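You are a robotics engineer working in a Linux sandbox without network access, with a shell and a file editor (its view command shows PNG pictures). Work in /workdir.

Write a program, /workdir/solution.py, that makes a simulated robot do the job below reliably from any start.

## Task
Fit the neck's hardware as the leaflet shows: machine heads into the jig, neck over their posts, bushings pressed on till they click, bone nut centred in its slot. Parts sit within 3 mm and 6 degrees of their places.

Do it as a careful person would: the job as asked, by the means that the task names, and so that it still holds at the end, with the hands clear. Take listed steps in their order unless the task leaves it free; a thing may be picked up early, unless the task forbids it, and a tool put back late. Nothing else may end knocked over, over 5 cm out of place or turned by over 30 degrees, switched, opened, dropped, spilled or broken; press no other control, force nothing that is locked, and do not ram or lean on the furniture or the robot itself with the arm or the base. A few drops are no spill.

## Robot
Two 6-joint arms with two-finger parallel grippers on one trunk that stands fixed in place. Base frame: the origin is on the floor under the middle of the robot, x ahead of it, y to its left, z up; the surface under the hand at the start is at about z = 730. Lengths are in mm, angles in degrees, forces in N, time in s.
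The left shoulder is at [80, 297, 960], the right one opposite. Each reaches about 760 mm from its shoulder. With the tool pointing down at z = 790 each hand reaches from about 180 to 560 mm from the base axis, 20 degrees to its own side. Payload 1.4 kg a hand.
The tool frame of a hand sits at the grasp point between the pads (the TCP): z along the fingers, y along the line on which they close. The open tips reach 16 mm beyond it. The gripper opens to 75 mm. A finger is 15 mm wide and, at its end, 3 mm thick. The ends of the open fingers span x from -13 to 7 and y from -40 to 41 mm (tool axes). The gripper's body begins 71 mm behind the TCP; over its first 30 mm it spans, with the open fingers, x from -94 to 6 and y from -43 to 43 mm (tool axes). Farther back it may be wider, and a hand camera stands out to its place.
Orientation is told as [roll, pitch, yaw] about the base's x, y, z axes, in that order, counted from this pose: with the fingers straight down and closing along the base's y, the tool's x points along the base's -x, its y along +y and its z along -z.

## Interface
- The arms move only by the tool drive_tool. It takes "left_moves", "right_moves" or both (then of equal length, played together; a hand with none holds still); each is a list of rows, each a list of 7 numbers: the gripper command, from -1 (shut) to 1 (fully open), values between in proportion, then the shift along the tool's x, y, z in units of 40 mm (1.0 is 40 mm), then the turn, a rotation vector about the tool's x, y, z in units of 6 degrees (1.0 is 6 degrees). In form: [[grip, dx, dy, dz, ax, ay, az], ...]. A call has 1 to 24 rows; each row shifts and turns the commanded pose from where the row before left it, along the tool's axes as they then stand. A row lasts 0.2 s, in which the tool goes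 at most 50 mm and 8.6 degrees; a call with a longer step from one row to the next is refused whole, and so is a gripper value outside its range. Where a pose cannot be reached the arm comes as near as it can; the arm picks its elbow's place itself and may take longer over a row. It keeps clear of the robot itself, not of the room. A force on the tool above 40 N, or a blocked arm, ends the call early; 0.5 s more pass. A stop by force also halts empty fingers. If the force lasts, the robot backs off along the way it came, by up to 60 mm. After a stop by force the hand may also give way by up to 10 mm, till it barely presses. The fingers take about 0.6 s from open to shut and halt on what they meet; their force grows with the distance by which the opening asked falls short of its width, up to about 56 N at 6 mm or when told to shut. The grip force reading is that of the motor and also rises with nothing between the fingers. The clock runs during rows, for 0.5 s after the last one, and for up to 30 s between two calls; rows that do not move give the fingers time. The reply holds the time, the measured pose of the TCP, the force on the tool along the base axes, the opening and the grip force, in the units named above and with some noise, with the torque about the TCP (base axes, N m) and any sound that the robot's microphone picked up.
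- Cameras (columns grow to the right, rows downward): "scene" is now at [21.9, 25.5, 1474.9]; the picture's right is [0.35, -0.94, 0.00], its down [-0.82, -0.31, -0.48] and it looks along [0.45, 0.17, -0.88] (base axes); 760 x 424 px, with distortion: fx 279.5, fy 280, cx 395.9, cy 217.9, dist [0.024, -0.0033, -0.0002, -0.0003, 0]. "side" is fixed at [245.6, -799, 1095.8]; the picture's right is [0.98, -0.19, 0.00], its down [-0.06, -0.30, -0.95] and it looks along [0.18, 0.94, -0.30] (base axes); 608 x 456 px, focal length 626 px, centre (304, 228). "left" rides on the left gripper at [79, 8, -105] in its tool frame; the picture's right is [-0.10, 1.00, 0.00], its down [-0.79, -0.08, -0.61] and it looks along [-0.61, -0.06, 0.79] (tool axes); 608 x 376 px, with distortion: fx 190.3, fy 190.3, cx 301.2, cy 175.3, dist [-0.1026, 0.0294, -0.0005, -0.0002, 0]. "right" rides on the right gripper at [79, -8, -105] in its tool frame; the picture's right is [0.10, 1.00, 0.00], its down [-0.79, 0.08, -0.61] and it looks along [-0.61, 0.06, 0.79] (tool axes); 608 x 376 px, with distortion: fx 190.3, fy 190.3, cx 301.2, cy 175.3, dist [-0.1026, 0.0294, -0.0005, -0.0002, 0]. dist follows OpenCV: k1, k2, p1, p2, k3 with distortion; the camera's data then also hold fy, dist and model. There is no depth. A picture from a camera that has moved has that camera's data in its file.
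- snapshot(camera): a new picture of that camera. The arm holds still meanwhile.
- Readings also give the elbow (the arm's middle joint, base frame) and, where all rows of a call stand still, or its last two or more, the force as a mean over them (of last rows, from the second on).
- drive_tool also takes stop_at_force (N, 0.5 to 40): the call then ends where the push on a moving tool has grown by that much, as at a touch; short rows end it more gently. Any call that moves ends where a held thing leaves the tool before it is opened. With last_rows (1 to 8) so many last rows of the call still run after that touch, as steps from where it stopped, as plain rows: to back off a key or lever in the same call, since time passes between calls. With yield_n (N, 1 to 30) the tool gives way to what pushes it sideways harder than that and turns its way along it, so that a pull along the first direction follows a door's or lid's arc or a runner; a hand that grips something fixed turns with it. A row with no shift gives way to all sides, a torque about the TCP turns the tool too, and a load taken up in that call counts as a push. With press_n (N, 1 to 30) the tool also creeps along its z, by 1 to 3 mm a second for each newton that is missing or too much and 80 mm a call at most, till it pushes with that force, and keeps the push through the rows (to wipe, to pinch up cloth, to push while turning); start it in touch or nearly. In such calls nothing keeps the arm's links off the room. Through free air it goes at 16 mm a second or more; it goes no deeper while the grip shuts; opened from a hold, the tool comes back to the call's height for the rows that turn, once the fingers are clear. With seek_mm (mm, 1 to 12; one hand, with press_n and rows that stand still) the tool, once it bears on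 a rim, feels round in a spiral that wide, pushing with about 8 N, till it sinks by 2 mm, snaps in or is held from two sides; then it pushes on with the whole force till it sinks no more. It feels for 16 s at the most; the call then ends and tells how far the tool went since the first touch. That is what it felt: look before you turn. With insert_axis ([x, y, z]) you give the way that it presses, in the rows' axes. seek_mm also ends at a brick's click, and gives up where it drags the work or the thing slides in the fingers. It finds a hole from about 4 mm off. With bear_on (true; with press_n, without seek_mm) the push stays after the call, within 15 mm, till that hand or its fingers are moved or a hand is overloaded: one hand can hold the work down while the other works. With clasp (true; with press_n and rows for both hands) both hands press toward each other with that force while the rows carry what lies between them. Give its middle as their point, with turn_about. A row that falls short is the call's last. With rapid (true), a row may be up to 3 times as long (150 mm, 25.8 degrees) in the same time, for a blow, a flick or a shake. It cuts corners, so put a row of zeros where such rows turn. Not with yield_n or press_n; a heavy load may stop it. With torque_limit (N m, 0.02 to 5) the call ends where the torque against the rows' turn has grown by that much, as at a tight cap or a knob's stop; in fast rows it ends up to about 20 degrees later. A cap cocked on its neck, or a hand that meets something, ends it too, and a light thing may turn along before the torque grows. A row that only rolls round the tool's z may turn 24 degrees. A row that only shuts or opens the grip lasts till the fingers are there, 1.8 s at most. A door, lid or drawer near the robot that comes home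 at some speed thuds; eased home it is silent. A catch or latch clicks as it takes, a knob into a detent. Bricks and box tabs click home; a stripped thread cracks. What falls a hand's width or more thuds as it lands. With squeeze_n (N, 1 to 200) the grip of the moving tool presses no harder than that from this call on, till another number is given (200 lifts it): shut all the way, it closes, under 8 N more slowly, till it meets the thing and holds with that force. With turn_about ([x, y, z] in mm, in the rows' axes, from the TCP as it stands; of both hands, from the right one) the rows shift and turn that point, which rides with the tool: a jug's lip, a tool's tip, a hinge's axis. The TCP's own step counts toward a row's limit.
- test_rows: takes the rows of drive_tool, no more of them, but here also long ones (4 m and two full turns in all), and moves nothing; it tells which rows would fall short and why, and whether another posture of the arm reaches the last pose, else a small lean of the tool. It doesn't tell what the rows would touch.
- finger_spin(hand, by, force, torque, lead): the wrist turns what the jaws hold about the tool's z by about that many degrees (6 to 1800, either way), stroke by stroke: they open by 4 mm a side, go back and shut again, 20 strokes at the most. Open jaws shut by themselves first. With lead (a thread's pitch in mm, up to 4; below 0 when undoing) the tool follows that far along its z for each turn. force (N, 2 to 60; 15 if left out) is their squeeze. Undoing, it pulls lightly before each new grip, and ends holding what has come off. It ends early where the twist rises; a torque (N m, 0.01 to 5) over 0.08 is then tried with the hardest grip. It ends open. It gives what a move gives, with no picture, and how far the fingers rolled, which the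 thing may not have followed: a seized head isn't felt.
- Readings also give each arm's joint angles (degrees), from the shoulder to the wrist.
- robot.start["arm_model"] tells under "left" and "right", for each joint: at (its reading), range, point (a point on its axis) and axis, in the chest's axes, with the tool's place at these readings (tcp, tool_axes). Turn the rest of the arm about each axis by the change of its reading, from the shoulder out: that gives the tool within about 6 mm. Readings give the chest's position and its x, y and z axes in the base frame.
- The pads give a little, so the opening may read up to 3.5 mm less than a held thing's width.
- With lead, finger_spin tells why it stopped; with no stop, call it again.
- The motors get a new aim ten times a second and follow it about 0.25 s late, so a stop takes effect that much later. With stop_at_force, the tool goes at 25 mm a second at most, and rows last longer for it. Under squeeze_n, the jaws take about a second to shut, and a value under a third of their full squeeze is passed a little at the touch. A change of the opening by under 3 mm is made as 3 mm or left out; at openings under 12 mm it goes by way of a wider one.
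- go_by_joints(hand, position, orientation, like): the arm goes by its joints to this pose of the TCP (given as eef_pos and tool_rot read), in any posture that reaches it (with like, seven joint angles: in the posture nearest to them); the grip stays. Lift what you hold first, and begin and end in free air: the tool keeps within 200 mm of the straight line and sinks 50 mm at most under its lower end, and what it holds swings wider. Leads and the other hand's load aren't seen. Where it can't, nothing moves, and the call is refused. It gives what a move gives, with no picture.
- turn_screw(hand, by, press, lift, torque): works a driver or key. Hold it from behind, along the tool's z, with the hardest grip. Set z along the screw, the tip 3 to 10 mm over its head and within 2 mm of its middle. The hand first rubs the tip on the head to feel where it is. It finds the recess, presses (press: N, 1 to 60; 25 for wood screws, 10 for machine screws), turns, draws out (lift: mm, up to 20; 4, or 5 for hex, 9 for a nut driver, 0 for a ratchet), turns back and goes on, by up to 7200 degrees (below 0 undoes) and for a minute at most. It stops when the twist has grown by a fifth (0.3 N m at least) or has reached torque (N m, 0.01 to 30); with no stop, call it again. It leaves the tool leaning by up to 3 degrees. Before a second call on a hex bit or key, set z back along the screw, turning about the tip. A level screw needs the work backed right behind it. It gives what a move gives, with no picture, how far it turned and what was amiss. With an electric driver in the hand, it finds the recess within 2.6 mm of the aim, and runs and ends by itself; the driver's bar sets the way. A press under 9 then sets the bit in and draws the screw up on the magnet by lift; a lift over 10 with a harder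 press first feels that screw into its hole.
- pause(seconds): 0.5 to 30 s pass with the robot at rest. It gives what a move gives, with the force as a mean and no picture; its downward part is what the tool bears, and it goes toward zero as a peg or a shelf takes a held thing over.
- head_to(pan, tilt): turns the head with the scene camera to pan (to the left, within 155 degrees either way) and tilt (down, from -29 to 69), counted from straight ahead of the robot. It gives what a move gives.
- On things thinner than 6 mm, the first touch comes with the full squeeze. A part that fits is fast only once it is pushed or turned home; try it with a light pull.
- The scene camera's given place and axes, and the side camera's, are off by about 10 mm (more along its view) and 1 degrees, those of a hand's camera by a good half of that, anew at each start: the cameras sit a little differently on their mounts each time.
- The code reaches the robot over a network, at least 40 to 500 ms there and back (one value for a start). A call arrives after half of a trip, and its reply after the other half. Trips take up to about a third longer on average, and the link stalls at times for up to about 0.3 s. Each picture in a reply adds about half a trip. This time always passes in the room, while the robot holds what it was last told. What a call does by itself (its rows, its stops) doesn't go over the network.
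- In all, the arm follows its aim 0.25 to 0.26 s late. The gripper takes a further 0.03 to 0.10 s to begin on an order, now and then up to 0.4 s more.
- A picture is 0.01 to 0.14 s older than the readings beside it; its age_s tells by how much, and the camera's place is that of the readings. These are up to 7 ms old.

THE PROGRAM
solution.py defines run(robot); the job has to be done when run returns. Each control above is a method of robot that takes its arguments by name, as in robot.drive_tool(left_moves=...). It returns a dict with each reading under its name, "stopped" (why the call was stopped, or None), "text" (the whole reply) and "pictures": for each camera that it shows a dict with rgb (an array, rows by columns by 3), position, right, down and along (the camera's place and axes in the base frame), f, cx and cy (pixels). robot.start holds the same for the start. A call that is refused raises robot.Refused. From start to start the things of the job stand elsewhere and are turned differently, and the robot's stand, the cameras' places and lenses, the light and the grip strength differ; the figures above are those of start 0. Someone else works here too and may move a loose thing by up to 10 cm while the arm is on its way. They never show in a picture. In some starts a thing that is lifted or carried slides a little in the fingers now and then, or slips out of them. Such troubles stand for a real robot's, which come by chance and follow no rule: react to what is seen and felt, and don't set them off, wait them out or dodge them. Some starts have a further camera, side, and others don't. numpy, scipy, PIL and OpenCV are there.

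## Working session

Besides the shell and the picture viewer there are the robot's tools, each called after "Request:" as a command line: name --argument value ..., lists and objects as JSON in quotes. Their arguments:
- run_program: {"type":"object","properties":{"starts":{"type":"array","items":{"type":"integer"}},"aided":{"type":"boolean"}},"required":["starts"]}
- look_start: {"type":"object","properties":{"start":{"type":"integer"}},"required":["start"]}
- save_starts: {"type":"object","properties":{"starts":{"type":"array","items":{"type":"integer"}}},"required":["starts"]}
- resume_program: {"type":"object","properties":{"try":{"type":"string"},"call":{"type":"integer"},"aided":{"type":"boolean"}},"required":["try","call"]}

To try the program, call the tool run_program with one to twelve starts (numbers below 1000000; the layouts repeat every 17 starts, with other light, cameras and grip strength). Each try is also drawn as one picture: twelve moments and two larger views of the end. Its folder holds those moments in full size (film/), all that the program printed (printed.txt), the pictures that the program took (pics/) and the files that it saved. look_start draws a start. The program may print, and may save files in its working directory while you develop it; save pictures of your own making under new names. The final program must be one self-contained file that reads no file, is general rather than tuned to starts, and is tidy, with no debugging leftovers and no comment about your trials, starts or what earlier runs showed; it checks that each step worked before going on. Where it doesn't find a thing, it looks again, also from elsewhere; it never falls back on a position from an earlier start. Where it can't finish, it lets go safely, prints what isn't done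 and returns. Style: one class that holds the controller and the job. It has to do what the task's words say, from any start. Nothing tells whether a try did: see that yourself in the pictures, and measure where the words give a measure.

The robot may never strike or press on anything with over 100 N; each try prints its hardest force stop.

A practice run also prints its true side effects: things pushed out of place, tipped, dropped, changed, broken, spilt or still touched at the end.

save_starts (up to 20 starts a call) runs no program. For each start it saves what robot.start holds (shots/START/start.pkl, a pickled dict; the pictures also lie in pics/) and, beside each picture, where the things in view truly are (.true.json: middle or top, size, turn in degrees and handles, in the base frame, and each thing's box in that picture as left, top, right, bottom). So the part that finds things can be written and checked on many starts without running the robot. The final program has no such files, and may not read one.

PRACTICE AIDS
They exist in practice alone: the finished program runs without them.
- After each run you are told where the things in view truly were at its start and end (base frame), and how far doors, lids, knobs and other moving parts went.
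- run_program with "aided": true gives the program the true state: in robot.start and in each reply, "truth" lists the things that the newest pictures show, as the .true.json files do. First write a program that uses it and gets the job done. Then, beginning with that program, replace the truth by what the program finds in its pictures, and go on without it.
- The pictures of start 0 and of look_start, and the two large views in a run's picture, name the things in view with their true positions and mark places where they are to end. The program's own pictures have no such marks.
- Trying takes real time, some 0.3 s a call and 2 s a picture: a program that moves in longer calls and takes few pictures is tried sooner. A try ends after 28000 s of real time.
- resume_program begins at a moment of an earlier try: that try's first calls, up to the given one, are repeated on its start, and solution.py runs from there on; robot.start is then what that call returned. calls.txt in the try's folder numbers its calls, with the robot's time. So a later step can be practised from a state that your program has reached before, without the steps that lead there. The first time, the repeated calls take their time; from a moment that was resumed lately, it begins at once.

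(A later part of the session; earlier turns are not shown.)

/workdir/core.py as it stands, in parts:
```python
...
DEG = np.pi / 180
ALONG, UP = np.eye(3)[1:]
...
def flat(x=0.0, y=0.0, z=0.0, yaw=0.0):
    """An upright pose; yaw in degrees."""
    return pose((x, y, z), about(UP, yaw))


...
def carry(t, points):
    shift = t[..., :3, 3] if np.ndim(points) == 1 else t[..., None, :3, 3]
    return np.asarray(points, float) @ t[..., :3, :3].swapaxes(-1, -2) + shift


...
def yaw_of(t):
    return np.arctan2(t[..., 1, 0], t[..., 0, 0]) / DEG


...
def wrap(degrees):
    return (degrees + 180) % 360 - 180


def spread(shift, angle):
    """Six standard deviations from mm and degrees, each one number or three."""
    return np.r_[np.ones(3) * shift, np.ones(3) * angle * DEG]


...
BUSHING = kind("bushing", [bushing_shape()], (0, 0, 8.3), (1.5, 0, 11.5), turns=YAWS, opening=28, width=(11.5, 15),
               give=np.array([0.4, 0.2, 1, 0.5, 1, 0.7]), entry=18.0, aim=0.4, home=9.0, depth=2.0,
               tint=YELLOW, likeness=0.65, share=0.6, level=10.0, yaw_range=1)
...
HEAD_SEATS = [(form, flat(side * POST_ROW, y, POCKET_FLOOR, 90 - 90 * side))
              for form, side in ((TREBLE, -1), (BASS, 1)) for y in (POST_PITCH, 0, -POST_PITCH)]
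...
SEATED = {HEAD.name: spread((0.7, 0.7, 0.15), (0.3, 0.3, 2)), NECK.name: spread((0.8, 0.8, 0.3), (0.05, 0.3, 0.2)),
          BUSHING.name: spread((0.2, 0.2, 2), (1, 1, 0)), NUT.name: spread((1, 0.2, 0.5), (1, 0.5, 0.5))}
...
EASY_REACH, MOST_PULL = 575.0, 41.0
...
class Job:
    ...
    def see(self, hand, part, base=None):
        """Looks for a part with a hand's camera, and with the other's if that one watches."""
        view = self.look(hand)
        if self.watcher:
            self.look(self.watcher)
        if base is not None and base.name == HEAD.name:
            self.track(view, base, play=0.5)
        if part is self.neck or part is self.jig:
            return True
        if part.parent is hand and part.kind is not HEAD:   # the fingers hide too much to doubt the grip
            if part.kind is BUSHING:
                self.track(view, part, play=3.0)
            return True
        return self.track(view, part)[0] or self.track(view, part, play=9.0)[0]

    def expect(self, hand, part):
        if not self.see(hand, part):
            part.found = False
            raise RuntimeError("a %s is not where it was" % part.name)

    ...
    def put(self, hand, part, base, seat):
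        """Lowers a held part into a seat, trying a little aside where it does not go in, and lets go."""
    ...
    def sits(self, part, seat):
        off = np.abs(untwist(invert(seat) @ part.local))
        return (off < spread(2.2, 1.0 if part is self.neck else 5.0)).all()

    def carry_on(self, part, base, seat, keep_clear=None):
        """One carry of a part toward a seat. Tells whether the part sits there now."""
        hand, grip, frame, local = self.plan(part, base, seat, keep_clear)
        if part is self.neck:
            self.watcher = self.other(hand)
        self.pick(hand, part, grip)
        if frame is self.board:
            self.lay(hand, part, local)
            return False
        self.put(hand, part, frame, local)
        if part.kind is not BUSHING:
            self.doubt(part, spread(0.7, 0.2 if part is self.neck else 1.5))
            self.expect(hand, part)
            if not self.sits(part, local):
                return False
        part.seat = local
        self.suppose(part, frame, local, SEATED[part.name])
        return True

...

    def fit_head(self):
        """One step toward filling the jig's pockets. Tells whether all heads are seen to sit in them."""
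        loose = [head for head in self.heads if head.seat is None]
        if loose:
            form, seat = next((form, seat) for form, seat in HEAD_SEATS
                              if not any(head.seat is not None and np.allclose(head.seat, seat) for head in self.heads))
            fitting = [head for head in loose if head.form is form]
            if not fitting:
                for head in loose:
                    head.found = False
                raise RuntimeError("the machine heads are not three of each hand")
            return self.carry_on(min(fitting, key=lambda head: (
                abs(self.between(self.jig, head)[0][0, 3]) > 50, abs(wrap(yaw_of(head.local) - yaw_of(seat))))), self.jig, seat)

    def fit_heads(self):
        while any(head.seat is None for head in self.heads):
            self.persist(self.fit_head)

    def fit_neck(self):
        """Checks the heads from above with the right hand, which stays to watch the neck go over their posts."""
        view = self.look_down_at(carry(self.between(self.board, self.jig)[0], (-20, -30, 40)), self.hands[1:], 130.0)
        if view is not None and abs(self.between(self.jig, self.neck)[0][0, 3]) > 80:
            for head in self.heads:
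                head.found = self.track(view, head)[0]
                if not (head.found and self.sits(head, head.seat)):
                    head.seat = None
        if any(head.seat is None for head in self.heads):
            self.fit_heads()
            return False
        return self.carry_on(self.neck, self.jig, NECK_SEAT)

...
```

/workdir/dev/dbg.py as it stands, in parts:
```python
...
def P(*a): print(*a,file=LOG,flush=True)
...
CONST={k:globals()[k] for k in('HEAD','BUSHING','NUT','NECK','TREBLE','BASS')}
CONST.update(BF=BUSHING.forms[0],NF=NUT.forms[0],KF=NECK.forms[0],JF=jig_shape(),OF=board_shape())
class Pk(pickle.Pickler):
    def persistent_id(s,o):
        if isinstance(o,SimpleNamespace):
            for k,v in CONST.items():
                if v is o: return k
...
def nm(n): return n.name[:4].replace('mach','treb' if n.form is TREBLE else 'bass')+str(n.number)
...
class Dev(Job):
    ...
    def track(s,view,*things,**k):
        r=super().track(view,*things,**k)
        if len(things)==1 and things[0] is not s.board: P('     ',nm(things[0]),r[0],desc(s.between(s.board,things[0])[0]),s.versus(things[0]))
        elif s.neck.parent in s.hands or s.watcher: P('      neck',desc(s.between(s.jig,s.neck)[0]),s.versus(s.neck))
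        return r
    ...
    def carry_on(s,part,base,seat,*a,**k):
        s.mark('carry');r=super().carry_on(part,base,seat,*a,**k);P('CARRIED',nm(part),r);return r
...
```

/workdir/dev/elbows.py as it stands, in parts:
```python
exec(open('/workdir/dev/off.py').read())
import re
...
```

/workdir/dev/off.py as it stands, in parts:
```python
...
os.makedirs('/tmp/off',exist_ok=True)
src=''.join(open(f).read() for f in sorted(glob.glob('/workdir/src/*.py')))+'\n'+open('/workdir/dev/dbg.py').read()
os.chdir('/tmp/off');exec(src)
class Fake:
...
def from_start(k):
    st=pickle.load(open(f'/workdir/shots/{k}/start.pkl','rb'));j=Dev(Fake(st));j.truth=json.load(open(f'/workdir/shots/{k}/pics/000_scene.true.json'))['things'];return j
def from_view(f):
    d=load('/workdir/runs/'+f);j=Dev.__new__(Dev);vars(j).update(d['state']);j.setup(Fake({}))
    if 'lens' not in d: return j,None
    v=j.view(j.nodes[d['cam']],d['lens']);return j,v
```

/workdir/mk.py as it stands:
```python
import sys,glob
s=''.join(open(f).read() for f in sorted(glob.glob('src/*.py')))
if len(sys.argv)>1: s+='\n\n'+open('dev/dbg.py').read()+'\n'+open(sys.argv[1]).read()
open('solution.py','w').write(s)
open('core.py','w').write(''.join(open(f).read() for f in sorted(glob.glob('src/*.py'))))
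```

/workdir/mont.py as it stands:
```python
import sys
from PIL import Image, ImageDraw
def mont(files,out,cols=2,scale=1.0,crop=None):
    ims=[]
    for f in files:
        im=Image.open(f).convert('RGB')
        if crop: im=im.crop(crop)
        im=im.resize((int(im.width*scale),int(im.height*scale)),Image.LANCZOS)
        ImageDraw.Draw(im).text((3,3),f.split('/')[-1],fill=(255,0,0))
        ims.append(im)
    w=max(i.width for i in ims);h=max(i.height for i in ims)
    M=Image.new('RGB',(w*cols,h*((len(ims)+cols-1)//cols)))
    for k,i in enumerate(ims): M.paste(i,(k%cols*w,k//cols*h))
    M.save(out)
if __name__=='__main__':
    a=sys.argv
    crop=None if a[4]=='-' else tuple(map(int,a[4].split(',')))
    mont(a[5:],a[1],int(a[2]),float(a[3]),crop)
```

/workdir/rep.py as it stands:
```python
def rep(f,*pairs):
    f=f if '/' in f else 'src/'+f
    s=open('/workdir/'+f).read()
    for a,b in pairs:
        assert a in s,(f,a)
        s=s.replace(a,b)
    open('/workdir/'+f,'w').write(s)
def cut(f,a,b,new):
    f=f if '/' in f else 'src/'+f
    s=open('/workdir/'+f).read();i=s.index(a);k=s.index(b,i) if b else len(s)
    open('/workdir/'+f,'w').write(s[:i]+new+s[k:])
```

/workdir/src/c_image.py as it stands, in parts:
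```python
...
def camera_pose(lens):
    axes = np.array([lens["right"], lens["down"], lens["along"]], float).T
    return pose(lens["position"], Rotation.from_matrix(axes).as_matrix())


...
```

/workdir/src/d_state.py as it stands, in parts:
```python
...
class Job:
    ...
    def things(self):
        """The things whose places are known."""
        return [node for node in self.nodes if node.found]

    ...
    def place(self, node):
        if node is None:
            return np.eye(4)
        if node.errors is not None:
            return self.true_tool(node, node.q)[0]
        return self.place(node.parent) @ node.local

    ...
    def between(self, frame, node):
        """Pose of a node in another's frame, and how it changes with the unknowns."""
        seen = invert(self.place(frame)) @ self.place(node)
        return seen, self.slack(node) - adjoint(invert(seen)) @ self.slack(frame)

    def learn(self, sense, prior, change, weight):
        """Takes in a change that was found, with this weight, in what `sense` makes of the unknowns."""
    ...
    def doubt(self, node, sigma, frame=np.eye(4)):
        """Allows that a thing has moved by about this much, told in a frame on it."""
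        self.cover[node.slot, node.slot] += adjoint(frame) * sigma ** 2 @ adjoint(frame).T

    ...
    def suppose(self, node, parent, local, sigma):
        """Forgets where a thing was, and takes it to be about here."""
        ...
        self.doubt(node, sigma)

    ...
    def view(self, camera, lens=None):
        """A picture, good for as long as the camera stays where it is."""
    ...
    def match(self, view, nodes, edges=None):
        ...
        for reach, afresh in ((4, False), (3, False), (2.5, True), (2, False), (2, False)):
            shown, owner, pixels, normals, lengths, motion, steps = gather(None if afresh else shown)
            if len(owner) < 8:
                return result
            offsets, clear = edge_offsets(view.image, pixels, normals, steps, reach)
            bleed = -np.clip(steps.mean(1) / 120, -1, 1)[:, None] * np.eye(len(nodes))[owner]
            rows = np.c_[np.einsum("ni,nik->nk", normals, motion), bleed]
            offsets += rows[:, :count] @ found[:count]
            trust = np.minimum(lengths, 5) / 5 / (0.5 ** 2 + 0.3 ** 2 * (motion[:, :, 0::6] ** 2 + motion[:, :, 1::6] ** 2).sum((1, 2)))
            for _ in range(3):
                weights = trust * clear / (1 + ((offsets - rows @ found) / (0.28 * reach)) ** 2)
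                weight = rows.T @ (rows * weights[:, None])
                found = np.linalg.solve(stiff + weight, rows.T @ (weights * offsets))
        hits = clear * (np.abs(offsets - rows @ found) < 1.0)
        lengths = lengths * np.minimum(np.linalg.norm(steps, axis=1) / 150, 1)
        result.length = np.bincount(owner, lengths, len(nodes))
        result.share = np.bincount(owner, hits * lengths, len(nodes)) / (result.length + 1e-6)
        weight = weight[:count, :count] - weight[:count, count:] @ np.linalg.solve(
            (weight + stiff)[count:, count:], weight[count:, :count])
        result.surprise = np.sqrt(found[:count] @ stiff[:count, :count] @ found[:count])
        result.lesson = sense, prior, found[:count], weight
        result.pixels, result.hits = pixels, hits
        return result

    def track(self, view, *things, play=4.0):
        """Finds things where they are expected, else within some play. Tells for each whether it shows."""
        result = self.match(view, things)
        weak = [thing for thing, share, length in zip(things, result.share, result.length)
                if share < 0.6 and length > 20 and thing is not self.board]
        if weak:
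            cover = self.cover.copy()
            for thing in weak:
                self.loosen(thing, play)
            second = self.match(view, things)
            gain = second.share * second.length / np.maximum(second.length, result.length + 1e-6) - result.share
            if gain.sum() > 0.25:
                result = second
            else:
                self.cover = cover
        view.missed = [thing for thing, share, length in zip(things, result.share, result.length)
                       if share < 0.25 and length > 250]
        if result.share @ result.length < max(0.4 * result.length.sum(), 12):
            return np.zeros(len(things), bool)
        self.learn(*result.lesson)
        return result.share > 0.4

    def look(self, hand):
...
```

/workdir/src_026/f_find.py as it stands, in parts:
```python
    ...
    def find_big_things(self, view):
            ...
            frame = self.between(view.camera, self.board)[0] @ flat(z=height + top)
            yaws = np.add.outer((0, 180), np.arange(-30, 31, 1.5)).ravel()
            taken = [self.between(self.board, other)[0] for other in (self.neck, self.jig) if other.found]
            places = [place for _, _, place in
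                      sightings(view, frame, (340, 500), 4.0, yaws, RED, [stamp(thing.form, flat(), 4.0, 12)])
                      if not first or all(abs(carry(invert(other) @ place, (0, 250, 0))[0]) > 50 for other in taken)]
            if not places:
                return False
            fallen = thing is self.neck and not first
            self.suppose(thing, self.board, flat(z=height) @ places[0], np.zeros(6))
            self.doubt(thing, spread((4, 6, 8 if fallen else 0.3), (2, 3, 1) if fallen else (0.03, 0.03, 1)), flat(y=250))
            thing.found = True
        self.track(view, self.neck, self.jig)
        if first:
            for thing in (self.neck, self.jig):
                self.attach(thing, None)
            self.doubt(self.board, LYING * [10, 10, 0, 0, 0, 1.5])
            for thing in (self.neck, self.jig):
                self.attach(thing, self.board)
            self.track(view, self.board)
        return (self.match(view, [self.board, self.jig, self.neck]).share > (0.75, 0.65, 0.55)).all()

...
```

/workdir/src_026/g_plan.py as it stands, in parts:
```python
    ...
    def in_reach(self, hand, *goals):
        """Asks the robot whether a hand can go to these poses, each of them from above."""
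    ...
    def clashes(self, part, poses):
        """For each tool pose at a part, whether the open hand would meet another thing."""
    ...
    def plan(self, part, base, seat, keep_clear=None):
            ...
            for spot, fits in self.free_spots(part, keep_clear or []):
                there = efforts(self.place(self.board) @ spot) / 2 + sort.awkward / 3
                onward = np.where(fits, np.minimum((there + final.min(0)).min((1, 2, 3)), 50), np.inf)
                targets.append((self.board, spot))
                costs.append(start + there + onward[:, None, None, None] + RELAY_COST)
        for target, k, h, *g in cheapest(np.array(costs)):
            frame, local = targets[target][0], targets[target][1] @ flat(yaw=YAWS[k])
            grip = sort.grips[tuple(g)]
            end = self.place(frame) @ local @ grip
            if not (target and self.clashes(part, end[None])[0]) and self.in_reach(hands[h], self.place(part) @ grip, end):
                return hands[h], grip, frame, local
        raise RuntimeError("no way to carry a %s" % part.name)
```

```bash
cd /workdir && for s in 40 44; do n=$(grep -n 'TROUBLE' runs/027_start$s/log.txt | head -1 | cut -d: -f1); sed -n $((n-30)),$((n))p runs/027_start$s/log.txt | grep PLAN | cut -c1-200; sed -n $((n+5)),$((n+22))p runs/027_start$s/log.txt | grep -E "VIEW|choose|PLAN" | cut -c1-200; echo; done; sed -n 466,470p runs/027_start40/calls.txt | cut -c1-300; grep -h "thud" runs/02*/log.txt | cut -c1-200 | head
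```

```text
PLAN nut8 [426.6 222.6 747.0 y0.2 l0.0] left from [429.6 222.7 769.1 y0 t10] to boar5 [381.4 43.2 761.1 y15 t10] cpu 1.5
VIEW 117 left t=965.2 call=474 cpu=102 [374.9 41.9 860.4 y-45 t-0]
   choose nut8 True [-71.4 -59.6 -0.0 y14.8 l0.0] err [-0.4 -0.6 -0. ] true bone [373.0, 41.0, 744.0] y-75.0 l0
PLAN nut8 [376.6 43.0 739.0 y15.1 l0.0] right from [375.2 42.6 761.3 y15 t25] to neck7 [542.7 -48.0 807.2 y0 t25] cpu 0.2
VIEW 118 right t=980.6 call=480 cpu=103 [374.8 42.3 814.2 y15 t25]
VIEW 119 right t=983.5 call=482 cpu=104 [379.3 49.3 782.0 y14 t27]

PLAN bush16 [376.7 0.6 737.4 y-30.3 l0.0] right from [374.9 -1.2 757.1 y45 t20] to treb12 [520.8 -56.2 790.8 y27 t20] cpu 0.6
VIEW 103 right t=750.8 call=398 cpu=91 [378.5 -11.5 857.3 y45 t5]
   choose bush16 True [-64.9 -145.3 0.0 y-0.0 l0.0] err [ 0.1 -0.3  0. ] true bras [379.0, 5.0, 744.0] y67.0 l0
PLAN bush16 [383.6 6.3 737.4 y-0.3 l0.0] right from [381.8 4.6 757.0 y45 t20] to treb12 [520.9 -56.4 790.8 y27 t20] cpu 0.4
VIEW 104 right t=757.1 call=402 cpu=92 [382.8 4.8 812.3 y44 t20]
VIEW 105 right t=760.0 call=404 cpu=93 [388.3 9.1 774.6 y45 t23]

466 947.8 s snapshot
467 952.8 s drive_tool
468 953.9 s go_by_joints
469 955.5 s drive_tool
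470 958.3 s drive_tool
```

```bash
cd /workdir && n=$(grep -n 'TROUBLE' runs/027_start36/log.txt | head -1 | cut -d: -f1); sed -n $((n-40)),$((n))p runs/027_start36/log.txt | cut -c1-150 | head -24; python mont.py v/b.png 3 2 470,130,750,350 runs/027_start36/im/{049,050,053}.jpg
```

```text
    moved 3 short [-0.03 -0.01 -0.08  0.01  0.2   0.01] [ 0.6 -0.7  0.4] F [-0.8, -0.8, -0.5]
VIEW 53 right t=406.3 call=226 cpu=48 [580.3 -137.5 802.2 y36 t26]
    match boar5 jig6 neck7 [0.91 0.82 0.  ] [ 478. 1253.   20.] surp 0.5 [ 0.58  0.23  0.22  0.03 -0.02 -0.1 ]
    match bass11 [0.91] [110.] surp 0.3 [ 0.06  0.07 -0.04  0.22 -0.2  -0.25]
      bass11 True [96.6 -279.8 27.4 y-2.1 l1.0] err [-0.7 -0.5  1. ] true bass [607.0, -132.0, 784.0] y-93.0 l1
    trim 0.8 -> [ 0.53 -0.46] yaw -0.15 1 kicks [1.1 1.7 2.1 1.6 1.6 2. ]
    moved 7 short [-0.04  0.96  0.34 -0.94 -0.01  0.01] [-0.6 -0.6 -9.7] F [-0.9, -0.3, 3.4]
    moved 4 short [-0.02 -0.06 -0.05 -0.09 -0.01 -0.01] [0.8 0.  0.9] F [1.6, 0.3, -0.5]
    moved 3 short [-0.    0.1  -0.01 -0.03 -0.02 -0.08] [-0.1 -0.  -0.8] F [1.2, 0.4, -0.3]
VIEW 54 right t=416.9 call=232 cpu=49 [579.1 -137.7 803.6 y37 t26]
    match boar5 jig6 neck7 [0.9 0.8 0. ] [ 462. 1297.   20.] surp 1.1 [-0.73  0.71  0.08 -0.03  0.03  0.07]
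    match bass11 [0.91] [106.] surp 0.3 [ 0.04  0.03 -0.01  0.09 -0.1  -0.3 ]
      bass11 True [95.8 -281.0 28.6 y-2.5 l1.0] err [-0.6 -0.8  1.4] true bass [606.0, -133.0, 785.0] y-93.0 l1
    trim 1.4 -> [ 0.33 -0.73] yaw -0.36 2 kicks [1.1 1.6 2.1 1.6 1.6 2. ]
    moved 7 short [ 0.03  0.87  0.24 -0.65 -0.31  0.01] [-1.4  0.7 -8.5] F [0.3, -0.7, 3.2]
    moved 4 short [ 0.02  0.01  0.02 -0.24 -0.09 -0.02] [0.7 0.6 0. ] F [0.5, 0.3, -0.1]
    moved 3 short [-0.15 -0.13  0.04  0.04 -0.1   0.02] [ 0.3 -1.1  1. ] F [0.8, 0.9, -0.4]
VIEW 55 right t=427.2 call=238 cpu=50 [580.4 -138.9 801.8 y37 t26]
    match boar5 jig6 neck7 [0.91 0.82 0.48] [ 460. 1272.   19.] surp 0.5 [ 0.01 -0.33 -0.35 -0.06  0.   -0.01]
    match bass11 [0.94] [100.] surp 0.5 [-0.19 -0.15  0.05 -0.36  0.45 -0.28]
      bass11 True [96.6 -281.3 27.1 y-2.2 l0.3] err [-0.6 -0.8  0.7] true bass [607.0, -133.0, 784.0] y-93.0 l1
    trim 1.2 -> [-0.13 -0.02] yaw -0.30 4 kicks [1.1 1.5 1.7 1.6 1.5 1.7]
    moved 7 short [ 0.02  0.98  0.48 -0.9  -0.01 -0.09] [ -1.6  -0.4 -10.6] F [0.3, 0.2, 2.9]
    moved 4 short [ 0.01 -0.25  0.3  -0.37 -0.02 -0.02] [0.6 0.3 1. ] F [-0.2, 0.0, 0.2]
```

View /workdir/v/b.png

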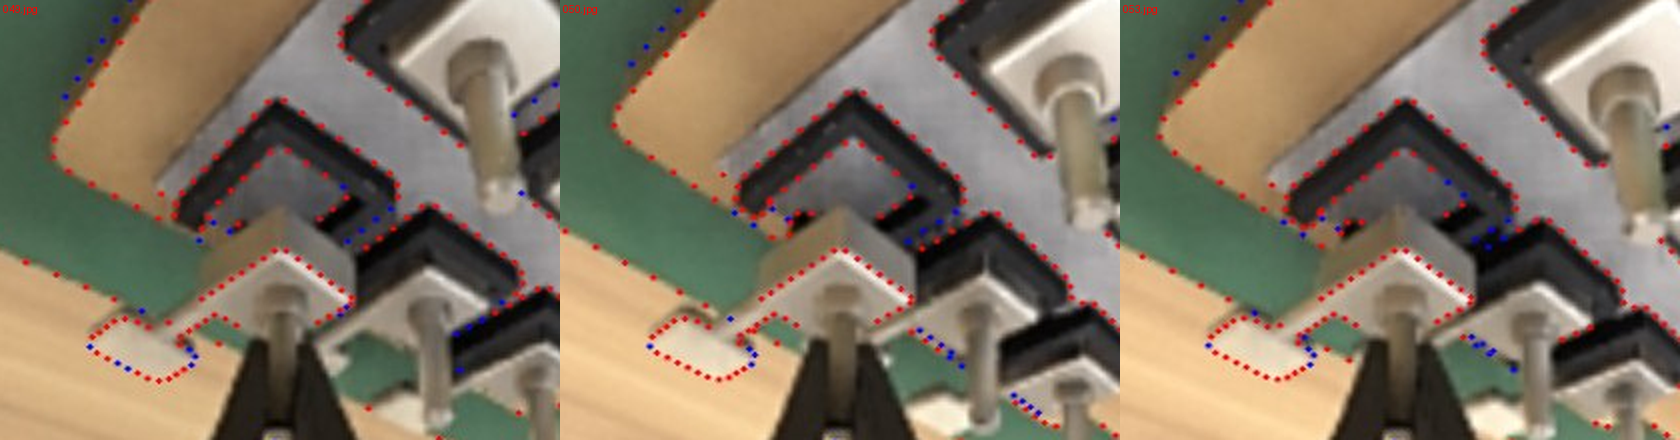

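```bash
cd /workdir && cat > /tmp/e.py <<'EOF'
import sys;sys.path.insert(0,'/workdir')
from rep import *
rep('d_state.py',
('''        result.surprise = np.sqrt(found[:count] @ stiff[:count, :count] @ found[:count])
        result.lesson = sense, prior, found[:count], weight
        result.pixels, result.hits = pixels, hits
''','''        result.lesson = sense, prior, found[:count], weight
'''),
('''Tells for each whether it shows."""''','''Tells whether they are there or hidden."""'''),
('''        if result.share @ result.length < max(0.4 * result.length.sum(), 12):
            return np.zeros(len(things), bool)
        self.learn(*result.lesson)
        return result.share > 0.4
''','''        shown = result.share @ result.length > max(0.4 * result.length.sum(), 12)
        if shown:
            self.learn(*result.lesson)
        return shown or result.length.sum() < 20
'''),
('''            trust = np.minimum(lengths, 5) / 5 / (0.5 ** 2 + 0.3 ** 2 * (motion[:, :, 0::6] ** 2 + motion[:, :, 1::6] ** 2).sum((1, 2)))
''','''            pixels_per_mm = np.sqrt((motion[:, :, 0::6] ** 2 + motion[:, :, 1::6] ** 2).sum((1, 2)))
            trust = np.minimum(lengths, 5) / 5 / (0.5 ** 2 + (0.3 * pixels_per_mm) ** 2)
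'''))
rep('h_job.py',
('return self.track(view, part)[0] or self.track(view, part, play=9.0)[0]','return self.track(view, part) or self.track(view, part, play=9.0)'),
('head.found = self.track(view, head)[0]','head.found = self.track(view, head)'))
cut('h_job.py','    def fit_head(self):','    def fit_heads(self):','''    def fit_head(self):
        """One step toward filling the jig's next empty pocket. Tells whether a head sits in it."""
        loose = [head for head in self.heads if head.seat is None]
        form, seat = next((form, seat) for form, seat in HEAD_SEATS
                          if all(head.seat is not seat for head in self.heads))
        fitting = [head for head in loose if head.form is form]
        if not fitting:
            for head in loose:
                head.found = False
            raise RuntimeError("the machine heads are not three of each hand")

        def order(head):
            seen = self.between(self.jig, head)[0]
            return abs(seen[0, 3]) > 50, abs(wrap(yaw_of(seen) - yaw_of(seat)))   # first any that lies on the jig

        return self.carry_on(min(fitting, key=order), self.jig, seat)

''')
rep('h_job.py',('''        self.put(hand, part, frame, local)
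        if part.kind is not BUSHING:
            self.doubt(part, spread(0.7, 0.2 if part is self.neck else 1.5))
            self.expect(hand, part)
            if not self.sits(part, local):
                return False
        part.seat = local
        self.suppose(part, frame, local, SEATED[part.name])
''','''        self.put(hand, part, base, local)
        if part.kind is not BUSHING:
            self.doubt(part, spread(0.7, 0.2 if part is self.neck else 1.5))
            self.expect(hand, part)
            if not self.sits(part, seat):
                return False
        part.seat = seat
        self.suppose(part, base, local, SEATED[part.name])
'''))
rep('dev/dbg.py',("P('     ',nm(things[0]),r[0],","P('     ',nm(things[0]),r,"),
("CONST.update(","CONST.update({'S%d'%i:s for i,(f,s) in enumerate(HEAD_SEATS)})\nCONST.update("),
("        if isinstance(o,SimpleNamespace):","        if isinstance(o,(SimpleNamespace,np.ndarray)):"))
open('/workdir/mk.py','w').write('''import sys,glob
def source(dev):
    s=''.join(open(f).read() for f in sorted(glob.glob('/workdir/src/*.py')))
    if dev:
        a='        result.lesson = sense'
        s=s.replace(a,"        result.surprise = np.sqrt(found[:count] @ stiff[:count, :count] @ found[:count]);result.pixels, result.hits = pixels, hits\\n"+a)
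        s+='\\n\\n'+open('/workdir/dev/dbg.py').read()
    return s
if __name__=='__main__':
    open('/workdir/solution.py','w').write(source(True)+'\\n'+open(sys.argv[1]).read() if len(sys.argv)>1 else source(False))
    open('/workdir/core.py','w').write(source(False))
''')
rep('dev/off.py',("src=''.join(open(f).read() for f in sorted(glob.glob('/workdir/src/*.py')))+'\\n'+open('/workdir/dev/dbg.py').read()","sys.path.insert(0,'/workdir');import mk;src=mk.source(True)"))
EOF
python /tmp/e.py && python mk.py dev/y2.py && awk 'length>120{print FILENAME": "FNR": "$0}' src/*.py; python - <<'EOF'
import re,collections
s=open('/workdir/core.py').read()
c=collections.Counter(re.findall(r'[A-Za-z_]\w*',re.sub(r'""".*?"""|#.*?\n','',s,flags=re.S)))
names=set(re.findall(r'def (\w+)',s))|set(re.findall(r'\b[A-Z][A-Z_]+\b',s))
print([n for n in names if c[n]==1])
EOF
```

```text
src/f_find.py: 56:             self.doubt(thing, spread((4, 6, 8 if fallen else 0.3), (2, 3, 1) if fallen else (0.03, 0.03, 1)), flat(y=250))
src/f_find.py: 138:             axis = np.cross((ground - ground.mean()) @ (carry(upright, underside - underside.mean(0)) - upright[:3, 3]), UP)
src/g_plan.py: 91:             if not (target and self.clashes(part, end[None])[0]) and self.in_reach(hands[h], self.place(part) @ grip, end):
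src/h_job.py: 202:         lack = np.min([np.linalg.norm((far - hand.pivots[0])[:, :2], axis=1) for hand in self.hands], 0).max() - EASY_REACH
src/h_job.py: 209:                 return self.carry_on(head, self.jig, next(seat for form, seat in HEAD_SEATS if form is head.form), swept)
['MORPH_CLOSE', 'CHAIN_APPROX_SIMPLE', '__init__', 'BORDER_REPLICATE', 'TM_CCOEFF_NORMED', 'RETR_EXTERNAL', 'TM_CCOEFF']
```

```bash
cd /workdir && cat > /tmp/e.py <<'EOF'
import sys;sys.path.insert(0,'/workdir')
from rep import *
rep('f_find.py',
('''            fallen = thing is self.neck and not first
            self.suppose(thing, self.board, flat(z=height) @ places[0], np.zeros(6))
            self.doubt(thing, spread((4, 6, 8 if fallen else 0.3), (2, 3, 1) if fallen else (0.03, 0.03, 1)), flat(y=250))
''','''            self.suppose(thing, self.board, flat(z=height) @ places[0], np.zeros(6))
            self.doubt(thing, spread((4, 6, 0.3), (0.03, 0.03, 1)), flat(y=250))
            if thing is self.neck and not first:   # it may have come off its blocks
                self.doubt(thing, spread((0, 0, 8), (2, 3, 0)), flat(y=250))
'''),
('''            axis = np.cross((ground - ground.mean()) @ (carry(upright, underside - underside.mean(0)) - upright[:3, 3]), UP)
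            leans, sigma = np.outer((0, 10, 20), axis / (np.linalg.norm(axis) + 1e-9) * DEG), spread((3, 3, 2), 5)
''','''            axis = np.cross((ground - ground.mean()) @ carry(upright, underside), UP)
            leans, sigma = np.outer((0, 10, 20), axis / (np.linalg.norm(axis) + 1e-9) * DEG), spread((3, 3, 2), 5)
'''))
rep('g_plan.py',
('''            end = self.place(frame) @ local @ grip
            if not (target and self.clashes(part, end[None])[0]) and self.in_reach(hands[h], self.place(part) @ grip, end):
''','''            begin, end = self.place(part) @ grip, self.place(frame) @ local @ grip
            if not (target and self.clashes(part, end[None])[0]) and self.in_reach(hands[h], begin, end):
'''))
rep('h_job.py',
('''        lack = np.min([np.linalg.norm((far - hand.pivots[0])[:, :2], axis=1) for hand in self.hands], 0).max() - EASY_REACH
        way = min(lack, MOST_PULL + (self.jig.local - self.jig_rest)[0, 3])
''','''        reach = np.min([np.linalg.norm((far - hand.pivots[0])[:, :2], axis=1) for hand in self.hands], 0).max()
        way = min(reach - EASY_REACH, MOST_PULL + (self.jig.local - self.jig_rest)[0, 3])
'''),
('''                return self.carry_on(head, self.jig, next(seat for form, seat in HEAD_SEATS if form is head.form), swept)
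''','''                seat = next(seat for form, seat in HEAD_SEATS if form is head.form)
                return self.carry_on(head, self.jig, seat, keep_clear=swept)
'''))
EOF
python /tmp/e.py && python mk.py dev/y2.py && cat > /tmp/t.py <<'EOF'
exec(open('/workdir/dev/off.py').read())
j,v=from_view('027_start42/im/024.pkl');j.track(v,j.board,j.jig,j.neck);print(j.track(v,j.nodes[13]))
j=from_start(3);v=j.view(j.head_camera,j.robot.start['pictures']['scene']);j.suppose(j.head_camera,None,camera_pose(v.lens),spread((10,10,15),1.));print(j.find_big_things(v))
EOF
python /tmp/t.py
```

```text
True
False
```

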